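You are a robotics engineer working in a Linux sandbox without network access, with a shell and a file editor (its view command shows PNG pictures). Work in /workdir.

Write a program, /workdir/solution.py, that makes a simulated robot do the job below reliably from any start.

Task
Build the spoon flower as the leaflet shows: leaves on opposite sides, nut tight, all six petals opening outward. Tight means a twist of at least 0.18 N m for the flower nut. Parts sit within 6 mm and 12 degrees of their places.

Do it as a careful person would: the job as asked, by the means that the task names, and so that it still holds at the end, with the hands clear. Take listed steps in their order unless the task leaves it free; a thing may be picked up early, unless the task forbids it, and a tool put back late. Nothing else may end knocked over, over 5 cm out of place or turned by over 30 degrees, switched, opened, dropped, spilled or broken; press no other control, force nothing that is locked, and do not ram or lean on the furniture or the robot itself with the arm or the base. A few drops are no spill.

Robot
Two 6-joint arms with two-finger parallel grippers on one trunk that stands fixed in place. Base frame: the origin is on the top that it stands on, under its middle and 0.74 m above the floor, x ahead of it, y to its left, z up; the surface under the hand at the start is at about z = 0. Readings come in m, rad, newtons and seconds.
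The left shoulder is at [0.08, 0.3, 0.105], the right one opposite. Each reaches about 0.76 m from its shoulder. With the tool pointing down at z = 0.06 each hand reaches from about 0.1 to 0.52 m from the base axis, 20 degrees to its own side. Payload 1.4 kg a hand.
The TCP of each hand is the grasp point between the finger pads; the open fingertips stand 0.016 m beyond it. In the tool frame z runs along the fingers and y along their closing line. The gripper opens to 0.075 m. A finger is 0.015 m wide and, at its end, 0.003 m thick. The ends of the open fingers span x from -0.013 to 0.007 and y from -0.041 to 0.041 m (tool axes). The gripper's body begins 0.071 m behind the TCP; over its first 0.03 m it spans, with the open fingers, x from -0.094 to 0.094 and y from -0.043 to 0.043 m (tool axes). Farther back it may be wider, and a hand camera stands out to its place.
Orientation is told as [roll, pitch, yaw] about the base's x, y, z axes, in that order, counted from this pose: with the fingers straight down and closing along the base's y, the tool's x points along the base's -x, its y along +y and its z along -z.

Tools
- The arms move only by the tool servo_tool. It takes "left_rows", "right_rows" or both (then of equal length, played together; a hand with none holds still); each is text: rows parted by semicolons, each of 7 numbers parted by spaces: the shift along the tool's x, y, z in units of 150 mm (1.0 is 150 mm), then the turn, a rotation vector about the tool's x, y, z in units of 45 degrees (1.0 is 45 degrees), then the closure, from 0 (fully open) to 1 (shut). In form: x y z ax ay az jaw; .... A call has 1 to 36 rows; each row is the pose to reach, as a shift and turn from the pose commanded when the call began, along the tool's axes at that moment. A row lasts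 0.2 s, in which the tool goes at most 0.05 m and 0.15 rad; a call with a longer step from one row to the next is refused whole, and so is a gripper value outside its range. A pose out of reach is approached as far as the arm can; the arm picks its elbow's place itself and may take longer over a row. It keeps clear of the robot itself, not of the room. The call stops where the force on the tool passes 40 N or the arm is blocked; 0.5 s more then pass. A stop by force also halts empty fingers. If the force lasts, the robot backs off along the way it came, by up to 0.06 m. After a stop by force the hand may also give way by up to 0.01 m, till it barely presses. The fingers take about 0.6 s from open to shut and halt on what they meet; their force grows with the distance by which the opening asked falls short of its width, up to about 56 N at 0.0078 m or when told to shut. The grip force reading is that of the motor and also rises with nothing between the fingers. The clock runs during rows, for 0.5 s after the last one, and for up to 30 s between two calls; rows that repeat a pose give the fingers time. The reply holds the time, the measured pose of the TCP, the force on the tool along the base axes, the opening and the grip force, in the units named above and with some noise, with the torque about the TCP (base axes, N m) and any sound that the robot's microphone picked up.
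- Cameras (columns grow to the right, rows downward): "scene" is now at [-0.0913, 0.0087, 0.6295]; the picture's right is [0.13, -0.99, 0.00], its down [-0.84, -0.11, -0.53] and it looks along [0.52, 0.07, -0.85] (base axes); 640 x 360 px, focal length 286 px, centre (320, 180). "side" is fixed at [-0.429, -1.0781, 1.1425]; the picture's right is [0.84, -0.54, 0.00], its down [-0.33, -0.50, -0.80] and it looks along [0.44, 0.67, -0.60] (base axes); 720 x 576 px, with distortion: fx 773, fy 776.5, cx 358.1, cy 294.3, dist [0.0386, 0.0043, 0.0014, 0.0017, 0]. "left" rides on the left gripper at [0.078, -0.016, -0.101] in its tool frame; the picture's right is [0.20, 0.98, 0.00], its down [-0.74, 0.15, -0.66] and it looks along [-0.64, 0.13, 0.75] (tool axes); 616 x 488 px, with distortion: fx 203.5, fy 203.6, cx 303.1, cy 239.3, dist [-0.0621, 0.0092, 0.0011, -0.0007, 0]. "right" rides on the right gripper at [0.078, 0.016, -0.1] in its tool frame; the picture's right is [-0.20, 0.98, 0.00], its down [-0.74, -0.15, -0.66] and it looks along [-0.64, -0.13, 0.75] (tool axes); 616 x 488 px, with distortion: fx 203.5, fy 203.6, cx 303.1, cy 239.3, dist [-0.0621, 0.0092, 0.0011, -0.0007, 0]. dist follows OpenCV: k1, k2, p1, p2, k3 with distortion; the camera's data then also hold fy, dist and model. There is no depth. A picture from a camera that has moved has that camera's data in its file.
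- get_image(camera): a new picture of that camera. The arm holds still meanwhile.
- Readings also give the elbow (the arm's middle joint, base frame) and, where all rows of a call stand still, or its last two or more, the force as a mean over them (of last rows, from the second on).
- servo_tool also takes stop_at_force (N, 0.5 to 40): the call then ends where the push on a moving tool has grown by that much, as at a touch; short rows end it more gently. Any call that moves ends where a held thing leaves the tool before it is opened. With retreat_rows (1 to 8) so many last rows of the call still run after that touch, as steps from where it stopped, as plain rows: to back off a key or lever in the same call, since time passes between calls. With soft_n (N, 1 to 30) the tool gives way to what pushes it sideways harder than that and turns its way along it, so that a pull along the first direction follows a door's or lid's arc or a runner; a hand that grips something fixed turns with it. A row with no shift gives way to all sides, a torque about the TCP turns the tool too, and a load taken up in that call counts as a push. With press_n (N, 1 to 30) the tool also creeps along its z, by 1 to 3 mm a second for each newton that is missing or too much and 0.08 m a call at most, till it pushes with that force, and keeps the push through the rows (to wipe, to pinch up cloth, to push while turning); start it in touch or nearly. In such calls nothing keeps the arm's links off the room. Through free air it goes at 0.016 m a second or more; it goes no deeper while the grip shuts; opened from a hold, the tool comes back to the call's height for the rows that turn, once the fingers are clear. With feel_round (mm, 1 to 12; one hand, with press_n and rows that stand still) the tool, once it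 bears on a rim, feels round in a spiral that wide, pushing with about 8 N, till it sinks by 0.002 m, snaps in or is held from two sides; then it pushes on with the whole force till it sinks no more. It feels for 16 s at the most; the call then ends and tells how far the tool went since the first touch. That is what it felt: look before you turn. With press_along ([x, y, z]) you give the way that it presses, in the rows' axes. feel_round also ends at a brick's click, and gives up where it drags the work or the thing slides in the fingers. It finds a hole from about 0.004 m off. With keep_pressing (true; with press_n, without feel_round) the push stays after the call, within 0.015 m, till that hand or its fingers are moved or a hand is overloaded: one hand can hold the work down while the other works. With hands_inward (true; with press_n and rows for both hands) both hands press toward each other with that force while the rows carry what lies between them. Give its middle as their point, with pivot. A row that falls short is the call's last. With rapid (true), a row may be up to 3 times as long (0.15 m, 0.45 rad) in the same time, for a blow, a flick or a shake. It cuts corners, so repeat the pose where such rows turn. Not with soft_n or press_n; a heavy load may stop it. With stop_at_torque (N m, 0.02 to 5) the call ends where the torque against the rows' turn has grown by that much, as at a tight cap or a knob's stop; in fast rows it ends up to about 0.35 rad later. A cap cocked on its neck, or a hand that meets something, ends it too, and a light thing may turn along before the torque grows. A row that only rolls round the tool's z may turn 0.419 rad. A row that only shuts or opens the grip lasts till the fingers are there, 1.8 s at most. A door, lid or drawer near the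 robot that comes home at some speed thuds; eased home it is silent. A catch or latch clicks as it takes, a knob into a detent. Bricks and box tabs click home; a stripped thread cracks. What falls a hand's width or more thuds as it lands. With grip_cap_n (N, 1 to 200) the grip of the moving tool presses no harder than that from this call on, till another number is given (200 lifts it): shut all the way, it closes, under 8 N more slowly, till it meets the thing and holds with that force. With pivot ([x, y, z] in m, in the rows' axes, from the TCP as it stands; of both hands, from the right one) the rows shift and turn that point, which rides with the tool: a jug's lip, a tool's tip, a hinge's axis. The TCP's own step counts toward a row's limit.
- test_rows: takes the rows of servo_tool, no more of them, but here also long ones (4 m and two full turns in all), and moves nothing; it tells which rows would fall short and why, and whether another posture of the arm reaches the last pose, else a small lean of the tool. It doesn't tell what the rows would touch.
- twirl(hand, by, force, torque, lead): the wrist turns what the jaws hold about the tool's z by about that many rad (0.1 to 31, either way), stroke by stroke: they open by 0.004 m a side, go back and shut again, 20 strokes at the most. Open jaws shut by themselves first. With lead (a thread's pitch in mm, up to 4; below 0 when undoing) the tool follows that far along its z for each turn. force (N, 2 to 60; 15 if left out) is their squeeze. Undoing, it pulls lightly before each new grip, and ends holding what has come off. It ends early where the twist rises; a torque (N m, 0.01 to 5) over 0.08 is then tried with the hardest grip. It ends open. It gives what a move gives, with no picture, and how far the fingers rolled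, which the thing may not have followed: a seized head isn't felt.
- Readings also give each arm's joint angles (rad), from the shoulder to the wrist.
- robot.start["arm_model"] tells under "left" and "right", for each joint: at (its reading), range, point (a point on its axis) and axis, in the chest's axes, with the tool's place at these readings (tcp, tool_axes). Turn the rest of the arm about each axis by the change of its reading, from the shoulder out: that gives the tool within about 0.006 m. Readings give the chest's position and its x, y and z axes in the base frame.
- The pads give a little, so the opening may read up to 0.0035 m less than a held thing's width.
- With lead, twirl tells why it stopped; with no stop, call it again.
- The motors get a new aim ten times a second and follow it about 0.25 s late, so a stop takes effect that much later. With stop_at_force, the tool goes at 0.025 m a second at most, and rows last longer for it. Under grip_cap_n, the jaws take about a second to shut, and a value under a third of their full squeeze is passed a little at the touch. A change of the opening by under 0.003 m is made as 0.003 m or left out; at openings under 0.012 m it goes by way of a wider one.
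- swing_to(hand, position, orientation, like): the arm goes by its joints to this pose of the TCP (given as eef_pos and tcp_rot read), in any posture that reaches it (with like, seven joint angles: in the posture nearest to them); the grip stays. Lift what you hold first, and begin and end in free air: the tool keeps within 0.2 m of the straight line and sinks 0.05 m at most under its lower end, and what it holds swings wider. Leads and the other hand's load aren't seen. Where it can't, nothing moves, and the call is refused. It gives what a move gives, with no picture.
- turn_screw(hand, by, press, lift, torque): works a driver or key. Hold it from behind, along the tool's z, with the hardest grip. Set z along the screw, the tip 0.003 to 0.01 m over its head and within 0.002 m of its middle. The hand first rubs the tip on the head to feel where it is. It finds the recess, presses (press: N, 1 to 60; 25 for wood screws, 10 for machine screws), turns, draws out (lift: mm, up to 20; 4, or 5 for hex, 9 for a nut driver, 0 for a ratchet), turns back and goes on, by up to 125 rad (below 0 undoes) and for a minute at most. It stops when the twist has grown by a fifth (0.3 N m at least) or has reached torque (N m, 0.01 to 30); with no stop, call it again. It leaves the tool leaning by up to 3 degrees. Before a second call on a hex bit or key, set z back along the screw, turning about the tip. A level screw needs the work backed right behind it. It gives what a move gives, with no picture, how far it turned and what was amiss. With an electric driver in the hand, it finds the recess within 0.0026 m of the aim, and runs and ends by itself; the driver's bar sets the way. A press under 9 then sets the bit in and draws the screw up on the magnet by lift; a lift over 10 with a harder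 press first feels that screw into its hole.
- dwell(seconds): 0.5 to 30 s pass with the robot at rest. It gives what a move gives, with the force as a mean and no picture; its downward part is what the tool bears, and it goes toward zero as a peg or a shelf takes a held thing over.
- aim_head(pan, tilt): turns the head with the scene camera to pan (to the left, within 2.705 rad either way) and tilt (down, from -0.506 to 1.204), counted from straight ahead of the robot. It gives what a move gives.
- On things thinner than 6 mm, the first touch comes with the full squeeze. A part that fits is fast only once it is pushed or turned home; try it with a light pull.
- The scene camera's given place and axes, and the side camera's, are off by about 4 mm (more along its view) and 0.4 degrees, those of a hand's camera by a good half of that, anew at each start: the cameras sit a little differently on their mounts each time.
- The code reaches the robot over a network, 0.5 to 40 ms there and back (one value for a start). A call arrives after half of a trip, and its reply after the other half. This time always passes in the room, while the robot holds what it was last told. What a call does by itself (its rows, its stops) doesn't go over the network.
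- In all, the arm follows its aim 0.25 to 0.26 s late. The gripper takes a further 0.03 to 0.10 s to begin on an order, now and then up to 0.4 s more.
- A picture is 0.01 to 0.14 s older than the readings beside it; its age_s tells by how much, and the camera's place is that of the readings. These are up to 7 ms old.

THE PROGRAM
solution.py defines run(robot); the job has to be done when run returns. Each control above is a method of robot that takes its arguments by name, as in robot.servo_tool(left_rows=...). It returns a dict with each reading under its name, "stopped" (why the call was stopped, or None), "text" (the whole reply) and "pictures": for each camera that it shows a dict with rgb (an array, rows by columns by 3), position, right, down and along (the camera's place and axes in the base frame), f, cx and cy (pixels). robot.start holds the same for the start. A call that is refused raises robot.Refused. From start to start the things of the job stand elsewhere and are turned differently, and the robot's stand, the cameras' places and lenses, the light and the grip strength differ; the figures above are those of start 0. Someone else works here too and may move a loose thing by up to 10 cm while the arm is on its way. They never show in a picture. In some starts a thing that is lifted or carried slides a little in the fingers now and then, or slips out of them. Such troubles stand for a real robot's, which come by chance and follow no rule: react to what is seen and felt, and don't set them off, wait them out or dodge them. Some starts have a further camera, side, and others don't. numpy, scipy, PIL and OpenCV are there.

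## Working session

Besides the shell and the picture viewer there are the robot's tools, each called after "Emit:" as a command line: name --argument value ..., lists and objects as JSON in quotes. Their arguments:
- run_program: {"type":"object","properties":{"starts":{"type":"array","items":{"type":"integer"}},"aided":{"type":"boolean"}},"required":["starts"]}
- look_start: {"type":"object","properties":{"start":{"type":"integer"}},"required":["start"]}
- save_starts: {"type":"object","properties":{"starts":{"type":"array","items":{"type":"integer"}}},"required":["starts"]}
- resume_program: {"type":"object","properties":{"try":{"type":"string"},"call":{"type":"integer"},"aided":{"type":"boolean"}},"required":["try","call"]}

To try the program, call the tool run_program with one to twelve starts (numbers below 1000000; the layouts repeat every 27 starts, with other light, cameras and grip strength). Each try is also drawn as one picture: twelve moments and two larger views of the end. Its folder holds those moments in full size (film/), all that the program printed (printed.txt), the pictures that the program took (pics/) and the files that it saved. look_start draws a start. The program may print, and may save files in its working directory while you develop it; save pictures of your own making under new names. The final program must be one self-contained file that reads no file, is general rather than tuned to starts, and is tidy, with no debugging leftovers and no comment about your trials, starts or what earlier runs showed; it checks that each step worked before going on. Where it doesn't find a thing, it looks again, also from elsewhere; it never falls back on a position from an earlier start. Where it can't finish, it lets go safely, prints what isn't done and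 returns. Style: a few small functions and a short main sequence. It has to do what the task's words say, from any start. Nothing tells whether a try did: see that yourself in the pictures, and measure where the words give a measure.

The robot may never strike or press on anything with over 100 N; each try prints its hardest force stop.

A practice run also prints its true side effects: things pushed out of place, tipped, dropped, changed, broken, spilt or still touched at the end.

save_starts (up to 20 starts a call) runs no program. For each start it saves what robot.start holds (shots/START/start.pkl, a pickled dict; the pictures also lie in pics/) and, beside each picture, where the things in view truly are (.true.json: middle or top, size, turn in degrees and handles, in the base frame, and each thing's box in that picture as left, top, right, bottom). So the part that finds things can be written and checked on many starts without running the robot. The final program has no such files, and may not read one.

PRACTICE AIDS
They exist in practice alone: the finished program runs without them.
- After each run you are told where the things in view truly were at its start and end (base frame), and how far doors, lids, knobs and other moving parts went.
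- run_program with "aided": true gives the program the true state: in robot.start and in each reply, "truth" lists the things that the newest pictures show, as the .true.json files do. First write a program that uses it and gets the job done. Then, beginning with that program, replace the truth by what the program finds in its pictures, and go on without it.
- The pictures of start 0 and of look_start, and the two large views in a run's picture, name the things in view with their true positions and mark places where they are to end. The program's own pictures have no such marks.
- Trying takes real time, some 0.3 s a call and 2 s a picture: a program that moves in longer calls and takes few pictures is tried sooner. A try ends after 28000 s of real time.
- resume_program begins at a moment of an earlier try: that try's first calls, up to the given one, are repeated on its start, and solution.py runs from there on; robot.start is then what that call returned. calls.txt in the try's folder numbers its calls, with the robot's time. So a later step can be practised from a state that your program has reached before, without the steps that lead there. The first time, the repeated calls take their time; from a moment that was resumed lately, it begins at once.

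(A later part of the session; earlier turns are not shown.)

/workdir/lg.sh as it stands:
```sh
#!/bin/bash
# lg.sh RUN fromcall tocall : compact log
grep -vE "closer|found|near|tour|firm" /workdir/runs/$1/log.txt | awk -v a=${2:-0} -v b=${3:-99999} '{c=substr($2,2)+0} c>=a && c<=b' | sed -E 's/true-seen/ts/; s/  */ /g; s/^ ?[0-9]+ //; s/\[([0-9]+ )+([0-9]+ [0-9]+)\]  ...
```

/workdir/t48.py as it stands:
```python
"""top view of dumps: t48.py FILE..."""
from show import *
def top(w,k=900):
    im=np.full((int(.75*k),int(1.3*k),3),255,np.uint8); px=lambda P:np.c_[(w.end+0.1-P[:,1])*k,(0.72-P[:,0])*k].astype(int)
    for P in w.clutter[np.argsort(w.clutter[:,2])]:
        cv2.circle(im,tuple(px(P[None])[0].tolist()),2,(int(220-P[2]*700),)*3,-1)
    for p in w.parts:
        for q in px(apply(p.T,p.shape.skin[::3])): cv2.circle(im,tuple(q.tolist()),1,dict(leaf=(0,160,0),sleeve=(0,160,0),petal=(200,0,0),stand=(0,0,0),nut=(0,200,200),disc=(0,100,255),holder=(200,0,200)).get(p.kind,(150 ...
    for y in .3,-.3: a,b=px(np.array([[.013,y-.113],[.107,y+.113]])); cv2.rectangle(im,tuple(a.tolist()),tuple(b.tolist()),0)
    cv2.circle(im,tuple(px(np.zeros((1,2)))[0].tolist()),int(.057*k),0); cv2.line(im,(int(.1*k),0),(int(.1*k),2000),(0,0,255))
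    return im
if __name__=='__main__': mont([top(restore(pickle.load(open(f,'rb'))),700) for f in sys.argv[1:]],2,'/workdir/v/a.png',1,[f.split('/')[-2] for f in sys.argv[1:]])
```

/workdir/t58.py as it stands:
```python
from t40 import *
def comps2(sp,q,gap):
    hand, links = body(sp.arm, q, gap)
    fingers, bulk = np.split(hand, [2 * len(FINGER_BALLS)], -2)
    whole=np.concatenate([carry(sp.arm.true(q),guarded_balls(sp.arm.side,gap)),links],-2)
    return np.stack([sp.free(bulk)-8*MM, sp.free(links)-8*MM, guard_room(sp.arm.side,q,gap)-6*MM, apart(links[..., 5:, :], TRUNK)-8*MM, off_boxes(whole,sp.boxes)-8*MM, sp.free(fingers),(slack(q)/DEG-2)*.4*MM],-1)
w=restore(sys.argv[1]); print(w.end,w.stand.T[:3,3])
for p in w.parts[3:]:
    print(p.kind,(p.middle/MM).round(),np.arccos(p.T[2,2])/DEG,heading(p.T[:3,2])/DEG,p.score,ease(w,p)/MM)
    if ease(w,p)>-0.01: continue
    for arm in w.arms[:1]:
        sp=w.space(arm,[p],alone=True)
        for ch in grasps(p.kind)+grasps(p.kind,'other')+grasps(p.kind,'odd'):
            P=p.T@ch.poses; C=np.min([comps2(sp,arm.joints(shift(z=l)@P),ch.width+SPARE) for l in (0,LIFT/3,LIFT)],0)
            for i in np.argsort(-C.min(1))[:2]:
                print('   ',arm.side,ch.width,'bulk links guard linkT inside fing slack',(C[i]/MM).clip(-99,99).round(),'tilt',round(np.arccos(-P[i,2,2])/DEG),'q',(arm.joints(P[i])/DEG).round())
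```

```bash
cd /workdir; ls runs/060_start142/*.pkl | grep -v view | xargs -n1 basename | tr '\n' ' '; ls runs/060_start157/*.pkl | grep -v view | xargs -n1 basename | tr '\n' ' '; OMP_NUM_THREADS=1 timeout 300 python3 t48.py runs/060_start142/fail1147.pkl runs/060_start157/fail749.pkl; sed -i 's/for arm in w.arms\[:1\]:/for arm in w.arms:/' t58.py; OMP_NUM_THREADS=1 timeout 300 python3 t58.py runs/060_start142/fail1147.pkl 2>&1 | cut -c1-160 | head -40;  OMP_NUM_THREADS=1 timeout 300 python3 t58.py runs/060_start157/fail749.pkl 2>&1 | cut -c1-160 | head -40
```

```text
end.pkl enter0.pkl enter1.pkl enter2.pkl enter3.pkl fail1147.pkl fail1255.pkl fail1362.pkl fail1478.pkl fail150.pkl fail1588.pkl fail274.pkl fail758.pkl fail763.pkl fail900.pkl mount0.pkl mount1.pkl mount2.pkl mount3.pkl mount4.pkl over3.pkl stop149.pkl stop273.pkl stop762.pkl stop899.pkl survey0.pkl survey3.pkl survey4.pkl end.pkl enter0.pkl enter1.pkl enter10.pkl enter11.pkl enter2.pkl enter3.pkl enter4.pkl enter5.pkl enter6.pkl enter7.pkl enter8.pkl enter9.pkl fail1420.pkl fail1734.pkl fail1974.pkl fail2428.pkl fail636.pkl fail749.pkl mount0.pkl mount1.pkl mount10.pkl mount11.pkl mount12.pkl mount2.pkl mount3.pkl mount4.pkl mount5.pkl mount6.pkl mount7.pkl mount8.pkl mount9.pkl over11.pkl over8.pkl over9.pkl stop1283.pkl stop1733.pkl stop1973.pkl stop635.pkl survey0.pkl survey10.pkl survey11.pkl survey4.pkl tighten.pkl 0.80899847 [0.36 0.5  0.  ]
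holder [257. 126.   9.] 4.90455619685548e-06 -151.6389777106273 0.6324856128597256 4.0
petal [411. 646.  13.] 58.000074585236376 -93.60321712296262 0.7447849472580511 1.0643534124877767
petal [486. 138.   8.] 129.99999718797844 -169.62907003723515 0.7412680732260952 -14.082128668099674
    left 0.036000000000000004 bulk links guard linkT inside fing slack [-2.  7. 99. 99. 99. -4. 19.] tilt 26 q [-25.  27.  97.  30. -13. -29.]
    left 0.036000000000000004 bulk links guard linkT inside fing slack [-4. 18. 99. 99. 99. -4. 21.] tilt 30 q [-26.  25. 102.  25. -16. -29.]
    left 0.007 bulk links guard linkT inside fing slack [-55. -51.  99.  99.  99. -27.  -6.] tilt 90 q [   1.   54.  136. -100.   88.   96.]
    left 0.007 bulk links guard linkT inside fing slack [-55. -53.  99.  84.  99. -27. -16.] tilt 91 q [ -20.   58.  155. -127.   -5.  -87.]
    left 0.006 bulk links guard linkT inside fing slack [-7. 18. 99. 99. 99. -1. 23.] tilt 40 q [-25.  25. 104.  12. -21. -26.]
    left 0.006 bulk links guard linkT inside fing slack [-3.  6. 72. 99. 99. -3. -8.] tilt 8 q [-15.  74.  14.  96.   5. -22.]
    left 0.0055 bulk links guard linkT inside fing slack [ 8. 25. 92. 99. 99. -6.  1.] tilt 29 q [-10.  58.  46.  70.  30.   8.]
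    left 0.0055 bulk links guard linkT inside fing slack [15. 31. 99. 99. 99. -6.  9.] tilt 30 q [-9. 49. 63. 56. 30.  5.]
    left 0.037 bulk links guard linkT inside fing slack [-99. -99. -19.  99.  99.  -4. -38.] tilt 120 q [ -15.  106.   14. -182.   20.  180.]
    left 0.037 bulk links guard linkT inside fing slack [-99. -99. -11.  99.  99.  -6. -37.] tilt 126 q [ -15.  109.   14. -178.   20.  181.]
    left 0.0395 bulk links guard linkT inside fing slack [-99. -99. -16.  99.  99.  -2. -36.] tilt 131 q [ -22.  110.   14. -176.   -0. -168.]
    left 0.0395 bulk links guard linkT inside fing slack [-99. -99.  -3.  99.  99.  -1. -35.] tilt 137 q [ -20.  112.   14. -172.    7. -175.]
    left 0.043000000000000003 bulk links guard linkT inside fing slack [-99. -99. -19.  99.  99. -45. -33.] tilt 113 q [-25. 111.  14. 165.  -3.   7.]
    left 0.043000000000000003 bulk links guard linkT inside fing slack [-99. -99.  -8.  99.  99. -46. -42.] tilt 119 q [ -25.  113.   14. -192.   -4.    7.]
    left 0.047 bulk links guard linkT inside fing slack [-99. -99. -28.  99.  99. -45. -32.] tilt 112 q [-27. 111.  14. 164. -10.   1.]
    left 0.047 bulk links guard linkT inside fing slack [-99. -99. -16.  99.  99. -45. -42.] tilt 118 q [ -27.  113.   14. -192.  -10.    0.]
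    left 0.052000000000000005 bulk links guard linkT inside fing slack [-99. -99.  38.  99.  15. -34. -35.] tilt 119 q [ -44.  111.   14. -172.  -48.  131.]
    left 0.052000000000000005 bulk links guard linkT inside fing slack [-99. -99.  39.  99.  30. -37. -33.] tilt 124 q [ -43.  113.   14. -169.  -43.  126.]
    right 0.036000000000000004 bulk links guard linkT inside fing slack [ 7.  3. 99. 99.  8. -5.  4.] tilt 42 q [51. 57. 51. 37. 25. 35.]
    right 0.036000000000000004 bulk links guard linkT inside fing slack [-4.  7. 99. 99. 24. -5.  8.] tilt 46 q [52. 54. 59. 29. 28. 34.]
    right 0.007 bulk links guard linkT inside fing slack [-55. -50.  99.  99. -49. -27.  -4.] tilt 90 q [ 30.  76.  77. -83. -89. -70.]
    right 0.007 bulk links guard linkT inside fing slack [-55. -49.  99.  99. -46. -27.  -1.] tilt 90 q [ 30.  69.  87. -71. -82. -85.]
    right 0.006 bulk links guard linkT inside fing slack [ -7.   6.  99.  99.   1.   2. -10.] tilt 34 q [  52.   59.   53.   40.   21. -142.]
    right 0.006 bulk links guard linkT inside fing slack [-11.  -5.  99.  99.  -2.   6.   4.] tilt 52 q [50. 59. 51. 25. 29. 29.]
    right 0.0055 bulk links guard linkT inside fing slack [-31.   5.  99.  99. -32. -34.  -8.] tilt 48 q [54. 80. 14. 95. 46. 65.]
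    right 0.0055 bulk links guard linkT inside fing slack [-32.  -7.  99.  99. -36. -37. -10.] tilt 51 q [ 53.  81.  14. 109.  44.  77.]
    right 0.037 bulk links guard linkT inside fing slack [-93. -79.   4.  99. -53.  -7. -34.] tilt 126 q [  40.  105.   14. -170.  -23.  179.]
    right 0.037 bulk links guard linkT inside fing slack [-90. -95.  15.  99. -53.  -8. -32.] tilt 131 q [  40.  107.   14. -165.  -22.  177.]
    right 0.0395 bulk links guard linkT inside fing slack [-98. -88.  10.  99. -53.  -8. -33.] tilt 131 q [  45.  106.   14. -169.   -1.  169.]
    right 0.0395 bulk links guard linkT inside fing slack [-94. -99.  27.  99. -53.  -8. -32.] tilt 137 q [  46.  108.   14. -165.   -0.  169.]
    right 0.043000000000000003 bulk links guard linkT inside fing slack [-63. -99.   6.  99. -53.  -9. -35.] tilt 113 q [ 48. 107.  14. 172.   2.  -4.]
    right 0.043000000000000003 bulk links guard linkT inside fing slack [-71. -99.  18.  99. -53.  -6. -39.] tilt 119 q [  48.  109.   14. -184.    2.   -4.]
    right 0.047 bulk links guard linkT inside fing slack [-99. -99.  90.  65. -50.  -8. -26.] tilt 121 q [  63.  109.   14. -151.   54. -105.]
    right 0.047 bulk links guard linkT inside fing slack [-62. -99.  -5.  99. -53.  -8. -35.] tilt 112 q [ 49. 107.  14. 171.   9.   2.]
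    right 0.052000000000000005 bulk links guard linkT inside fing slack [-99. -99.  63.  72. -50.  -9. -29.] tilt 124 q [  62.  108.   14. -159.   46. -120.]
    right 0.052000000000000005 bulk links guard linkT inside fing slack [-99. -91.  61.  69. -50.  -8. -31.] tilt 119 q [  62.  106.   14. -163.   50. -124.]
0.80899966 [0.36 0.5  0.  ]
holder [171. 209.   9.] 0.00010923632599545797 -148.2372080445355 0.623486305548022 4.0
petal [302. 650.  13.] 58.0001182014997 153.45928443829797 0.7603306850781119 -0.10000000000000026
petal [385. 665.  18.] 129.99991903488976 -170.3323689979724 0.7489253371531798 3.900000000000001
petal [173. 551.   3.] 58.00023363297057 45.09307230055371 0.7219727346908267 3.898148809784314
petal [ 85. 666.   3.] 58.000314467045804 -69.3286168885086 0.7035186880923188 3.9
petal [222. 670.   7.] 67.3167532315131 176.3573314193838 0.6713214638024231 3.9000000000000012
petal [466. 532.   3.] 58.0000373106893 88.04045453408244 0.6415568342832967 3.8000000000000007
sleeve [271. 510.   8.] 90.04777113655523 -112.39507393666467 0.7917078518784056 -inf
    left 0.016 bulk links guard linkT inside fing slack [-1. 11. 97. 99. 99. -5. -8.] tilt 29 q [ 20.   8. 130.  50. -28. 136.]
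    left 0.016 bulk links guard linkT inside fing slack [ -1.  38.  77.  92.  99.  -4. -10.] tilt 29 q [ 22.  -3. 145.  30. -26. 141.]
    left 0.016 bulk links guard linkT inside fing slack [ -2. -10.  99.  99.  99.   0. -13.] tilt 14 q [ 36.  19. 107.  71.  -4. 148.]
    left 0.016 bulk links guard linkT inside fing slack [ -2. -12.  99.  99.  99.  -0. -14.] tilt 21 q [ 39.  26.  98.  81.  -0. 150.]
    right 0.016 bulk links guard linkT inside fing slack [-19.  61.  38.  80.  36. -16.  -8.] tilt 61 q [ 70.  84.  14.  23. -19.  29.]
    right 0.016 bulk links guard linkT inside fing slack [-18.  51.  37.  55.  38. -19. -19.] tilt 42 q [  73.   83.   14.   44.  -16. -164.]
    right 0.016 bulk links guard linkT inside fing slack [-12. -21.  -3. -15.  41. -19. -23.] tilt 67 q [  83.   88.   15.  141.   31. -127.]
    right 0.016 bulk links guard linkT inside fing slack [-24. -19.   3.  99.  17. -18. -13.] tilt 71 q [ 63.  88.  15. 116. -68. 141.]
disc [144. 472.   4.] 0.000256065206206371 64.72045354398277 0.8091550191917265 1.9459838268567378
nut [132. 384.  13.] 5.4668187275950014e-06 -77.10905891520038 0.8563999321375924 3.7233768017418973
```

```bash
cd /workdir; W=190 ./lg.sh 060_start146 1640 2140
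```

```text
c1655 v281 closed [57 58] gap 1.8 moved [ 0.18 0.53 1.07 0.7 -0.06 0.12] miss [-1.53 0. 0.3 ]
c1656 v281 put left [150.97 -61.2 0.38]
c1667 v281 take right petal [113.01 -47.45 3.16] tilt 38 rel 96 merit 11.8
c1685 v282 FAILED in close_on the petal is not in the right hand as it should be ['close_on', 'check_hold'] [40 42] []
c1763 v305 fixtures 30
c1827 v320 SURVEY stand [356.97 395.42 0.2 ] yaw -92 pe62/1/0 237
c1827 v320 MOUNT 13 petal
c1827 v320 take right petal [102.18 -36.53 3.16] tilt 44 rel 102 merit 11.9
c1838 v321 closed [65 66] gap 5.0 moved [-0.29 -2.23 -0.97 -0.11 0.2 -0.11] miss [-0.73 0. -0.2 ]
c1839 v321 hand over
c1839 v321 meeting 13 [344.3 106.46 186.36] rel 85 0.007 0
c1859 v322 closed [57 67] gap 6.1 moved [-0.66 -1.03 -1.07 -1.16 -0.39 -0.27] miss [ 0.27 -0. -1. ]
c1874 v326 inspect [73 71 70 70 71 70 70 70 68] hold [ 1.6 -0.5 -0.5 3.2 1.7 -2.4] ts [ 0.05 0.73 -1.34] yaw -94.0/-93 tilt 105/104.1 26
c1878 v326 enter [ 55.12 -22.13 133.78 -9.54 61.34 -26.53]
c1882 v327 [66 57] [-0.3 -0.09 9.73 -0.01 -0.03 0.09] hold [ 0.8 -0.4 0.1 0. -0.1 -0. ] ts [ 1.19 -0.04 0.65] yaw 87.0/85 tilt 1/0.0
c1885 v328 [68 78] [-0.91 1.38 6.54 -0.12 1.35 -2.03] hold [-1.5 -0.6 -0.3 1.8 1.3 -1.2] ts [ 1.93 0.6 -1.65] yaw 87.0/83 tilt 1/1.4
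c1890 v329 [62 63] [ 0.22 0.99 3.27 0.41 0.09 -0.33] hold [ 0.2 0.4 -0.3 -0. 0.6 0. ] ts [ 2.79 0.31 -0.85] yaw 89.0/84 tilt 1/0.4
c1895 v330 [76 76] [-1.08 -0.02 4.77 -0.2 -0.03 0.01] hold [ 0.5 -0.8 0.1 -0. -0.1 -0. ] ts [ 3.43 0.72 -1.39] yaw 89.0/85 tilt 1/0.2
c1900 v331 [61 59] [ 1.21 7.33 6.38 2.62 0.82 -6.53] hold [-1.2 -0.6 -0.1 3.9 6. -0.3] ts [ 6.3 -0.17 -2.6 ] yaw 89.0/78 tilt 1/2.7
c1903 v331 P [ 0.7 -0.3 -1.7]
c1904 v332 [30 29] [-1.54 5.23 -2.39 4.25 0.88 -2.71] hold [ 0.4 -0.5 0.1 -0. 4.8 -0. ] ts [ 6.74 2.55 -2.76] yaw 96.0/82 tilt 2/4.3
c1907 v332 P [0.2 1.6 2. ]
c1908 v333 [27 48] [ 3.15 -4.58 -2.05 1.22 -2.6 0.69] hold [ 0.6 -2.3 5. -0.8 0.5 2.4] ts [ 2.94 2.71 -2.45] yaw 99.0/85 tilt 7/2.9
c1914 v334 [51 55] [ 3.87 0.14 3.72 2.29 -1.13 2.22] hold [-2.1 1. 0.9 -2.9 0.4 1.7] ts [ 2.33 -0.43 -3.71] yaw 98.0/87 tilt 7/2.6
c1919 v335 [43 52] [-5.64 0.56 5.79 0.43 3.81 4.5 ] hold [ 0.8 -1.3 -2.6 -4.3 -2.3 -3.2] ts [ 4.48 1.64 -4.96] yaw 96.0/89 tilt 9/3.8
c1924 v336 [71 71] [-0.14 -0.78 4.9 -0.26 -0.19 -0.15] hold [-0.2 -0.4 -0.2 0. -0.2 -0. ] ts [ 4.58 1.96 -4.58] yaw 91.0/85 tilt 10/0.3
c1927 v336 P [0.6 1.8 1.5]
c1928 v337 [62 70] [ 4.19 -5.68 -4.17 -3.98 -0.21 -5.66] hold [ 2.6 4.2 4.7 6.9 -0.1 -1. ] ts [-0.19 0.03 -0.5 ] yaw 91.0/79 tilt 10/4.0
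c1931 v337 P [ 0.2 -0.4 1.3]
c1932 v338 FAILED in the petal has swung in the grip ['measure'] [25 32 28 35 25 31 31 30] []
c1950 v342 inspect [65 60 64 66 64 64 65 64 66] hold [ 0.4 -0.2 -7.4 -4.6 -39.7 2.2] ts [-0.8 1.33 -1.04] yaw -121.0/-120 tilt 119/119.5 30
c1956 v342 enter [ 54.99 -22.8 133.94 -10.04 61.45 -25.97]
c1960 v343 [61 0] [-0.04 -1.09 11.3 -0.38 -0.58 0.18] hold [ 0.4 -0.8 0.2 0. -0.2 -0. ] ts [-0.51 1.14 1.88] yaw 87.0/85 tilt 1/0.7
c1965 v344 [42 66] [ 0.7 -2.24 5.59 -1.48 -0.05 0.87] hold [-2.6 -0.3 -0.5 0. -1.9 -0. ] ts [-0.78 0.07 -1.2 ] yaw 87.0/86 tilt 0/1.5
c1970 v345 [64 72] [ 0.42 -6.8 3.33 -5.21 0.01 3.56] hold [ 1.1 1.4 -1. -0. -6.4 0. ] ts [-2.87 -1.45 1.27] yaw 85.0/88 tilt 2/5.2
c1975 v346 [68 67] [ 2.94 -6.92 7.07 -5.99 -0.49 4.27] hold [-2.3 1.8 -2.5 -0. -7.3 -0. ] ts [-4.42 -3.63 -0.57] yaw 82.0/89 tilt 7/6.0
c1980 v347 [57 57] [ 0.55 -1.45 6.49 -0.43 0.24 0.28] hold [-0.7 -0.4 -0.6 -0. -0.5 -0. ] ts [-4.91 -2.97 -1.01] yaw 78.0/85 tilt 13/0.5
c1983 v347 P [-1. 1.3 -0.6]
c1984 v348 FAILED in the petal has swung in the grip ['measure'] [49 41 48 29 39 45 42 32] []
c2005 v352 inspect [58 55 57 56 55 55 58 56 57] hold [-0.7 -1. 2.2 -0.9 1.4 0.6] ts [-0.97 0.85 -0.41] yaw 54.0/53 tilt 29/28.6 33
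c2011 v352 enter [ 55.33 -21.35 132.81 -8.88 63.23 -25.36]
c2018 v354 [61 66] [ 1. -1.62 11.23 -0.61 -0.21 0.42] hold [-0.8 0. 0.5 0. -0.7 -0. ] ts [-0.93 -0.13 -0.92] yaw 86.0/85 tilt 0/0.6
c2024 v356 [66 63] [-0.78 -1.09 2.78 -0.76 0.39 0.7 ] hold [ 0. -1. -0.2 0. -1.2 -0. ] ts [-1.07 0.19 -1.25] yaw 85.0/85 tilt 1/0.9
c2030 v358 [66 65] [-0.07 1.32 4.19 0.01 0.17 -0.05] hold [-0.8 -0.2 -1.6 0. -0.2 -0. ] ts [ 0.5 0.47 -1.74] yaw 84.0/85 tilt 2/0.2
c2036 v360 [63 65] [ 1.38 -0.37 6.03 -0.28 -0.43 0.21] hold [-0.5 -0.3 -0.4 0. -0.1 0. ] ts [ 0. 0.56 -2.8 ] yaw 84.0/85 tilt 2/0.5
c2042 v362 [64 67] [-0.05 -2.27 4.82 -0.9 -0.19 0.55] hold [ 0.4 0.2 0.2 0. -0.9 0. ] ts [-0.24 -0.05 -2.49] yaw 84.0/85 tilt 2/0.9
c2045 v362 P [ 0.2 -0.1 1.9]
c2047 v364 [70 67] [ 0.03 -0.14 0.01 0.38 -0.49 -0.37] hold [ 0.4 -0.3 0.6 0. 0.9 -0. ] ts [ 0.72 -0.02 -1.8 ] yaw 84.0/84 tilt 2/0.6
c2054 v366 [65 68] [ 0.6 0.61 4.09 0.4 -0.23 -0.07] hold [ 0.4 -0. 0.3 -0. 0.6 -0. ] ts [ 0.49 0.17 -1.78] yaw 84.0/85 tilt 2/0.5
c2060 v368 [66 73] [-0.54 -0.4 2.91 -0.09 -0.02 0.01] hold [ 0.3 0.5 0.2 0. -0.1 0. ] ts [-0.07 0.22 -1.53] yaw 85.0/85 tilt 2/0.1
c2063 v368 P [ 0.3 -0.1 0.4]
c2065 v370 [71 68] [ 0.32 -0.33 -0.93 0.11 -0.21 -0.09] hold [-0.3 -0.1 0.2 0. 0.2 -0. ] ts [-0.24 -0.51 -0.76] yaw 85.0/85 tilt 2/0.2
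c2068 v370 P [ 0.4 0.8 -0.4]
c2070 v372 [63 43] [ 2.99 -2.51 -5.69 -0.47 -0.28 0.71] hold [ 0. 2.3 1.3 0. -0.8 -0. ] ts [-1.98 -1.98 -0.02] yaw 85.0/85 tilt 2/0.5
c2077 v374 [59 55] [ 1.1 0.05 2.72 0.28 -0.01 -0.05] hold [0.3 0.2 0.2 0. 0.2 0. ] ts [-2.04 -1.44 0.67] yaw 84.0/85 tilt 2/0.3
c2080 v374 P [0.4 0.9 0.2]
c2082 v376 [61 51] [ 2.64 -0.34 -0.99 0.46 -0.08 0.05] hold [-0.5 -0.1 0.4 0. 0.4 0. ] ts [-2.65 -1.88 0.35] yaw 85.0/85 tilt 2/0.5
c2085 v376 P [0.6 0.1 2.7]
c2087 v378 [64 56] [ 1.72 -1.37 -1.18 -0.38 -0.09 0.48] hold [ 0.2 0.2 0.1 0. -0.5 -0. ] ts [-2.88 -1.93 0.53] yaw 85.0/85 tilt 2/0.4
c2094 v380 [63 56] [-1.21 3.03 6.49 0.01 -0.2 -0.06] hold [ 0.1 -0.8 -2. 0. 0.1 -0. ] ts [-0.67 -0.3 -0.17] yaw 84.0/85 tilt 2/0.2
c2100 v382 [59 61] [ 1.66 0.13 3.71 0.43 -0.2 -0.31] hold [0.1 1. 1.7 0. 0.7 0. ] ts [-2.2 -1.86 0.61] yaw 84.0/84 tilt 2/0.5
c2106 v384 [62 66] [-0.09 0.74 4.14 -0.29 0.16 0.2 ] hold [-0.5 0.3 0.2 0. -0.4 0. ] ts [-2.79 -2.47 0.31] yaw 85.0/85 tilt 2/0.3
c2109 v384 P [-0.7 -1.8 -0.6]
c2111 v386 [70 61] [-1.49 1.58 -2.81 -0.36 -0.16 0.25] hold [ 0.5 0.5 -0.3 0. -0.5 -0. ] ts [-2.74 -1.94 1.14] yaw 84.0/85 tilt 2/0.4
c2114 v386 press 2 [-1.2 -0.9 -0.7]
c2117 v386 press 2 [-1. -0.6 -4.9]
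c2117 v386 lowered [-1.07 1.42 -0.64 0.51 0.38 0.14] [4.6 5.9]
c2131 v390 FAILED in mount the petal is not in its place ['mount'] [] []
```

View /workdir/v/a.png

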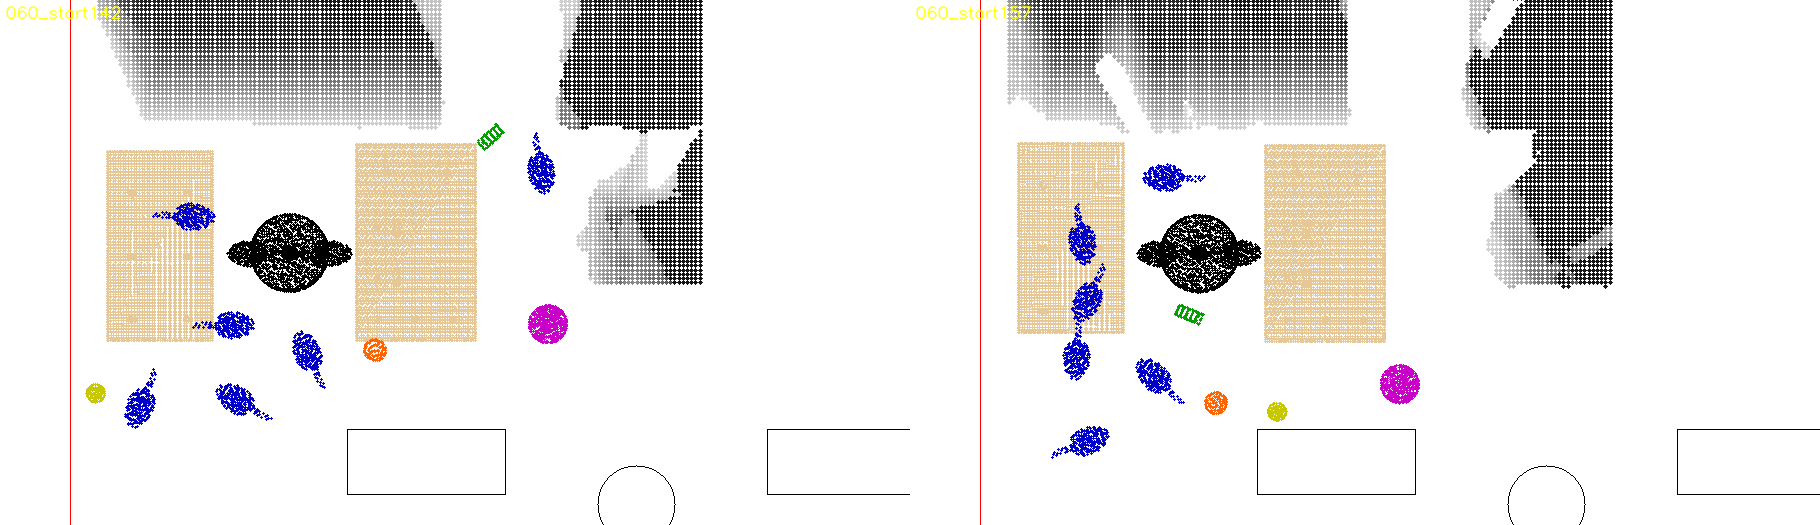

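```bash
cd /workdir; cat src/i_find.py; cat t40.py
```

```text
# ---------------------------------------------------------------- finding things in pictures

# Colours, as two channels less those of the bench.
COLOURS = {"bench": (0, 0), "wood": (0.34, 0.75), "green": (-0.65, 0.15), "orange": (0.8, 0.95), "yellow": (0.35, 1.5),
           "steel": (-0.07, -0.22), "slate": (-0.15, -0.48)}
STEEL = list(COLOURS).index("steel")
# Each kind of thing: its colour and the pitches in which it can lie.
KINDS = {"stand": ("slate", [0]), "stem board": ("wood", [0]), "petal board": ("wood", [0]),
         "holder": ("steel", [0, 180]), "petal": ("steel", [58, -130]), "leaf": ("green", [20, -160]),
         "sleeve": ("green", [0, 90]), "disc": ("orange", [0]), "nut": ("yellow", [0, 93, 180])}
# Turns that leave a part's outline much the same.
TWINS = {kind: [frame @ turn(axis, np.pi) @ inv(frame) for axis in "xyz"] for kind, frame in BOWLS.items()}
TWINS["holder"] = turn("z", np.array([15, 30, 45]) * DEG)
PITCH = 3 * MM


def grid(x, y, z, pitch):
    return np.stack(np.meshgrid(*[np.arange(a, b + pitch / 2, pitch) for a, b in (x, y, z)], indexing="ij"), -1)


def bench_tone(views, cells):
    """The tone in which these pictures mostly show the cells."""
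    tone = np.vstack([sample(tones(view), view.project(cells))[view.shows(view.project(cells))] for view in views])
    usual = np.median(tone, 0)
    for share in 0.6, 0.4, 0.3, 0.2, 0.2:
        usual = tone[np.argsort((abs(tone - usual) / [0.5, 0.1, 0.15]).max(1))[:int(len(tone) * share) + 1]].mean(0)
    return usual


def colours(tone, widest):
    """The number of each pixel's colour. Grey areas that are wider than any part get a number of their own."""
    label = norm(tone[:, :, None, 1:] - np.float32(list(COLOURS.values())), axis=-1).argmin(-1).astype(np.uint8)
    for ground, scale in (0, [0.3, 9, 9]), (1, [9, 9, 0.2]):    # steel mirrors the bench and the wood, but not quite
        odd = np.zeros(label.shape)
        for width in 9, 2, 1, 1:
            bare = np.float32((label == ground) & (odd < width))
            usual = cv2.blur(bare[..., None] * tone, (91, 91)) / (cv2.blur(bare, (91, 91))[..., None] + 1e-3)
            odd = norm((tone - usual) / np.float32(scale), axis=-1)
        label[(label == ground) & (odd > 1)] = STEEL
    grey = cv2.morphologyEx(np.uint8(label >= STEEL), cv2.MORPH_CLOSE, np.ones((7, 7)))
    wide = cv2.distanceTransform(np.uint8(cv2.distanceTransform(grey, cv2.DIST_L2, 3) < widest / 2), cv2.DIST_L2, 3) < widest / 2
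    label[wide & (label == STEEL)] = len(COLOURS)
    return label


def vote(view, cells, labels):
    """The label that the view sees at each cell, and how much its vote weighs."""
    pixels = view.project(cells)
    return sample(labels, pixels.round()), view.shows(pixels) / np.maximum(norm(cells - view.eye, axis=-1), 0.25) ** 3


class Votes:
    """For each small cell above the bench, the share of the cameras that see it in each colour."""

    def __init__(self, views, end):
        self.cells = grid((-0.05, 0.7), (end - MAPPED, end + 0.03), (0, 0.06), PITCH).astype(np.float32)
        self.share = np.zeros((len(COLOURS),) + self.cells.shape[:-1], np.float32)
        self.weight, self.views = np.full_like(self.share[0], 10), []
        self.likely, self.checked = np.ones_like(self.weight[..., :1]), []
        cells = self.cells[30:180:3, 50:-10:3, 0]
        self.bench = {arm: bench_tone([view for view in views if view.arm is arm], cells) for arm in {v.arm for v in views}}
        for view in views:
            self.add(view)

    def add(self, view):
        self.views.append(view)
        view.colours = colours(tones(view) - self.bench[view.arm], int(view.f[0] * 0.06 / view.eye[2]))
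        lines = np.float32([cv2.pyrDown(cv2.GaussianBlur(each, (0, 0), 1.5)) for each in edge_maps(view)])
        view.lines = np.int8((lines - lines.mean(0)).clip(max=127))
        for row, cells in enumerate(self.cells.reshape(len(self.cells), -1, 3)):
            seen, weight = (each.reshape(self.weight.shape[1:]) for each in vote(view, cells, view.colours))
            weight *= seen < len(COLOURS)
            self.weight[row] += weight
            self.share[:, row] += (np.equal.outer(range(len(COLOURS)), seen) - self.share[:, row]) * (weight / self.weight[row])

    def bench_end(self):
        """The y at which the bench's colour gives out."""
        bare = np.median(self.share[0, 50:190, -25:, 0], 0)
        return self.cells[0, -25:, 0, 1][np.gradient(bare).argmin()]

    def discount(self, clutter):
        """Makes the colours count less where large things stand and on the arms' base plates."""
        spots = self.cells[..., :1, :2]
        plates = [(abs(spots - shoulder[:2]) < [0.04, 0.105]).all(-1) for shoulder in SHOULDER.values()]
        tall = cKDTree(clutter[clutter[:, 2] > 0.04, :2]).query(spots)[0] < 5 * MM
        self.likely[plates[0] | plates[1] | ndimage.binary_opening(tall, np.ones((13, 13, 1)))] = 0.25

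    def at(self, colour, points):
        index = np.moveaxis((points - self.cells[0, 0, 0]) / PITCH, -1, 0)
        return ndimage.map_coordinates(self.share[list(COLOURS).index(colour)], index, order=1, mode="nearest")

    def suit(self, kind, pitch, T, count=150):
        """How much more of its colour there is inside than around a thing in each of these poses."""
        inside, outside = (self.at(KINDS[kind][0], apply(T, points[:count])) for points in probes(kind, pitch)[1:])
        return (inside - outside).mean(-1)

    def peaks(self, kind, count):
        """Places where the kind's colour stands out in a patch of about its size."""
        size = np.sort(np.ptp(SHAPES[kind].points, axis=0))[0 if kind == "stand" else 1] / PITCH / 3.5
        share = self.share[list(COLOURS).index(KINDS[kind][0]), ..., :6 if kind in FIXTURES else None] * self.likely
        patch = ndimage.gaussian_filter(share, (size, size, 1)) - ndimage.gaussian_filter(share, (2 * size, 2 * size, 1))
        top = patch.max(2)
        i, j = np.nonzero((top == ndimage.maximum_filter(top, int(2 * size) + 1)) & (top > 0.025))
        return self.cells[i, j, patch[i, j].argmax(1)][np.argsort(-top[i, j])[:count]].astype(float)

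    def tiles(self):
        """Places all over the bench, wherever there is a trace of steel."""
        used = (ndimage.uniform_filter(self.share[STEEL, :, :, 3], 9) > 0.1) & (self.likely[..., 0] == 1)
        some = np.s_[RNG.integers(12)::12, RNG.integers(12)::12]
        return self.cells[:, :, 3][some][used[some]].astype(float)

    def nearest(self, point):
        return sorted((v for v in self.views if v.shows(v.project(point))), key=lambda v: norm(v.eye - point))[:8]


@functools.cache
def probes(kind, pitch):
    """The pose of a thing that lies at the origin in that pitch, its points just inside its outline and others just outside."""
    lying = np.eye(4) if kind in FIXTURES else resting(kind, pitch)
    skin = apply(lying, SHAPES[kind].skin)
    skin = skin[skin[:, 2] < (0.021 if kind == "stand" else 1)]
    width, seen = np.ptp(skin[:, 1]), skin[RNG.integers(len(skin), size=9000)]
    step = unit(RNG.normal(size=seen.shape) * [1, 1, 0]) * RNG.uniform(6 * MM, 6 * MM + width / 5, (len(seen), 1))
    outside = cKDTree(skin[:, :2]).query((seen + step)[:, :2])[0] > 4 * MM
    return lying, *(apply(inv(lying), points[outside][:150]) for points in (seen, seen + step))


def guess(votes, kind, pitch, place, yaw):
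    """The pose near that place and yaw that best suits the votes, and how well it does."""
    lying, inside, _ = probes(kind, pitch)
    size = np.ptp(apply(lying, inside)[:, :2], axis=0).max()
    tries = RNG.uniform(-1, 1, (300, 4)) * [size / 5, size / 5, 8 * MM, np.pi / 2] + [*place[:2], 5 * MM, yaw]
    for scale in 0.7, 0.4, 0.2, 0.1, 0:
        tries[:, 2] = tries[:, 2].clip(0, 11 * MM * (size < 0.1))
        T = shift(*tries[:, :3].T) @ turn("z", tries[:, 3]) @ lying
        merit = votes.suit(kind, pitch, T)
        order = np.argsort(-merit)
        tries = tries[order[:20]].repeat(8, 0) + RNG.normal(0, scale, (160, 4)) * [size / 12, size / 12, 8 * MM, 0.4]
    return T[order[0]], merit[order[0]]


def on_lines(views, edges, T):
    """How well these edges of a thing lie on lines in the pictures, for each of its poses."""
    points, total, count = apply(T, np.r_[edges[:, 0], edges[:, 0] + edges[:, 1] * MM]), 0, len(edges)
    for view in views:
        pixels, ahead = np.split(view.project(points), 2, 1)
        direction, shown = np.round(heading(ahead - pixels) * 8 / np.pi + 4).astype(int) % 8, view.shows(pixels)
        at = np.ravel_multi_index((direction, *np.moveaxis(np.round(pixels / 2).astype(int), -1, 0)[::-1]), view.lines.shape, "clip")
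        total, count = total + (view.lines.take(at) * shown).sum(1), count + shown.sum(1)
    return total / count / 255


def trace_petal(votes, pitch, place):
    """The pose of a petal near that place, by its sharp edges: as it mirrors what is around, its colour tells little."""
    def jolted(T, scale):
        jolts = shift(*RNG.normal(0, scale * 4 * MM, (3, len(T))))
        jolts[:, :3, :3] = Rotation.from_rotvec(RNG.normal(0, scale * 0.15, (len(T), 3))).as_matrix()
        return T @ BOWLS["petal"] @ jolts @ inv(BOWLS["petal"])

    edges, lying = SHAPES["petal"].edges, resting("petal", pitch)
    edges = edges[(edges[:, 2] * edges[:, 3]).sum(1) < 0.3]
    edges = edges[np.unique(np.round(edges[:, 0] / (6 * MM)), axis=0, return_index=True)[1]]
    spots = RNG.uniform([-22, -22, 0], [22, 22, 12], (2500, 3)) * MM + place * [1, 1, 0]
    T = jolted(shift(*spots.T) @ turn("z", RNG.uniform(0, 2 * np.pi, 2500)) @ shift(*-(lying @ BOWLS["petal"])[:2, 3]) @ lying, 0.7)
    for scale, keep in (1, 40), (0.7, 30), (0.5, 20), (0.3, 10), (0, 1):
        T = T[np.argsort(-on_lines(votes.nearest(place), edges, T) - 0.12 * votes.suit("petal", pitch, T, 40))[:keep]]
        T = np.r_[T, jolted(T.repeat(15, 0), scale)]
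    return T[0]


def examine(votes, kind, place, earlier=(), rounds=1):
    """The part of that kind that best suits the pictures of that place.
    Its score is the share of its edges that they show, and less if its colour is lacking."""
    shape, (colour, pitches), views = SHAPES[kind], KINDS[kind], votes.nearest(place)

    def best_of(poses, reaches=(5, 4, 3, 2, 2, 1.5)):
        return best_fit(shape, poses, views, [8 * MM] * 3 + [10 * DEG] * 3, reaches, loose=1.2 * MM, colour=colour)

    pitches = pitches + [0] * (kind in BOWLS)       # it may lean on something
    if kind == "petal":
        guesses, reaches = [trace_petal(votes, pitch, place) for pitch in pitches], (5,)
    else:
        guesses = [guess(votes, kind, pitch, place, yaw) for pitch in pitches for yaw in (0, np.pi)]
        guesses, reaches = [T for T, merit in guesses if merit > 0.15], (10, 8, 6, 6)
    if len(views) < 2 or not guesses:
        return Part(kind, shift(*place), 0)
    T, met = best_of(guesses, reaches + (4, 3, 2, 2, 1.5))
    for _ in range(rounds if met.mean() > 0.28 else 0):
        T, met = best_of([T, *earlier] + [T @ twin for twin in TWINS.get(kind, ())])
        jolts = RNG.normal(size=(3, 6)) * np.repeat([1.5 * MM, 5 * DEG], 3)
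        T, met = best_of([T] + [T @ shift(*shape.middle) @ twist(jolt) @ shift(*-shape.middle) for jolt in jolts])
    return Part(kind, T, met.mean() + 0.8 * min(0, votes.suit(kind, pitch_of(Part(kind, T)), T) - 0.25))


def clutter(views, things, end):
    """Points on all else that stands on the bench: columns as high as most cameras see something unknown."""
    cells = grid((0.13, 0.73), (end - MAPPED, end - 0.04), (0, 0.28), 2 * PITCH).astype(np.float32)
    known = np.vstack([apply(thing.T, thing.shape.skin) for thing in things])
    against, votes = np.zeros((2,) + cells.shape[:-1], np.float32)
    for view in views:
        printed = norm(np.gradient(tones(view)[..., 0]), axis=0) > 0.04
        unknown = cv2.morphologyEx(np.uint8(printed | (view.colours > 0)), cv2.MORPH_CLOSE, np.ones((13, 13)))
        covered = np.zeros_like(unknown)
        for thing in things:
            for solid in thing.shape.solids:
                pixels = view.project(apply(thing.T, solid.points))
                cv2.fillConvexPoly(covered, cv2.convexHull(pixels.astype(np.int32)), 1)
        seen, weight = vote(view, cells, unknown & ~cv2.dilate(covered, np.ones((7, 7))))
        against, votes = against + weight * (1 - seen), votes + weight
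    filled = np.minimum.accumulate(against <= 0.3 * votes, -1)
    filled &= filled[..., 2:3] & (cKDTree(known[:, :2]).query(cells[..., :1, :2])[0] > 0.01)
    leaflet = (cells[..., :1, :2] - things[0].T[:2, 3] > [0.1, -0.25]).all(-1)      # behind the stand, it leans back from its foot
    filled &= ~leaflet | (cells[..., 2] < 0.01 + 2.1 * 2 * PITCH * np.cumsum(filled[..., :1] & leaflet, 0))
    return cells[filled & ~ndimage.binary_erosion(filled)].astype(float)
"""ease of all parts in dumps or (by truth) in layouts"""
from show import *
from truth import things
def comps(sp,q,gap):
    hand, links = body(sp.arm, q, gap)
    fingers, bulk = np.split(hand, [2 * len(FINGER_BALLS)], -2)
    whole= np.concatenate([hand[..., COARSE, :], links], -2) 
    inside=off_boxes(whole,sp.boxes)[...,None]
    return np.stack([sp.free(bulk)-8*MM, sp.free(links)-8*MM, guard_room(sp.arm.side,q,gap)-6*MM, apart(links[..., 5:, :], TRUNK)-8*MM, inside.min(-1)-8*MM, sp.free(fingers),(slack(q)/DEG-2)*.4*MM],-1)
def why(w,p,n=1,later=False):
    for arm in w.arms:
        sp=w.space(arm,[p],alone=True,later=later)
        for ch in grasps(p.kind)+grasps(p.kind,'other')+grasps(p.kind,'odd'):
            P=p.T@ch.poses; C=np.min([comps(sp,arm.joints(shift(z=l)@P),ch.width+SPARE) for l in (0,LIFT/3,LIFT)],0)
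            for i in np.argsort(-C.min(1))[:n]:
                if C[i].min()>-0.005: print('   ',arm.side,ch.width,'bulk links guard linkT inside fing slack',(C[i]/MM).clip(-99,99).round(),'tilt',round(np.arccos(-P[i,2,2])/DEG),'q',(arm.joints(P[i])/DEG).round())
def layout(s):
    """world from the truth alone"""
    w=world(); w.built={}; T=list(things(s)); st=[t for t in T if t['name']=='flower stand'][0]; w.end=st['centre'][1]+0.305; w.tight=False
    for f in glob.glob(f'runs/05[02]_start*/survey0.pkl'):
        if int(f.split('start')[1].split('/')[0])%27==s: T+=pickle.load(open(f,'rb'))['truth']
    w.stand=Part('stand',shift(*st['centre'][:2])@turn('z',-np.pi/2)); w.parts=[w.stand]
    for n,k in ('stem parts board','stem board'),('petal board','petal board'):
        t=[t for t in T if t['name']==n]
        w.parts.append(Part(k,shift(*t[0]['centre'][:2])@turn('z',t[0]['yaw']*DEG) if t else shift(-1,0,0)))
    for t in T:
        if t['name'] in NAME and all(norm(p.middle-t['centre'])>0.006 for p in w.parts): k,P=truth_pose(t); w.parts.append(Part(k,shift(z=MM)@P))
    x,y=st['centre'][:2]; w.clutter=np.vstack([grid((x+0.2+z*0.35,x+0.2+z*0.35),(y-0.21,y+0.21),(z,z),0.006).reshape(-1,3) for z in np.arange(0,0.265,0.006)]); return w
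if __name__=='__main__':
    for r in sys.argv[1:]:
        w=restore(pickle.load(open(folder_of(r)+'/survey0.pkl','rb'))) if '_' in r else layout(int(r)); E=[ease(w,p) for p in w.parts[3:]]; print(r,(np.array(E)/MM).round(),flush=True)
        for p,e in zip(w.parts[3:],E):
            if e<-0.008: print('  ',p.kind,(p.middle/MM).round(),round(e/MM) if e>-1 else None); why(w,p)
```

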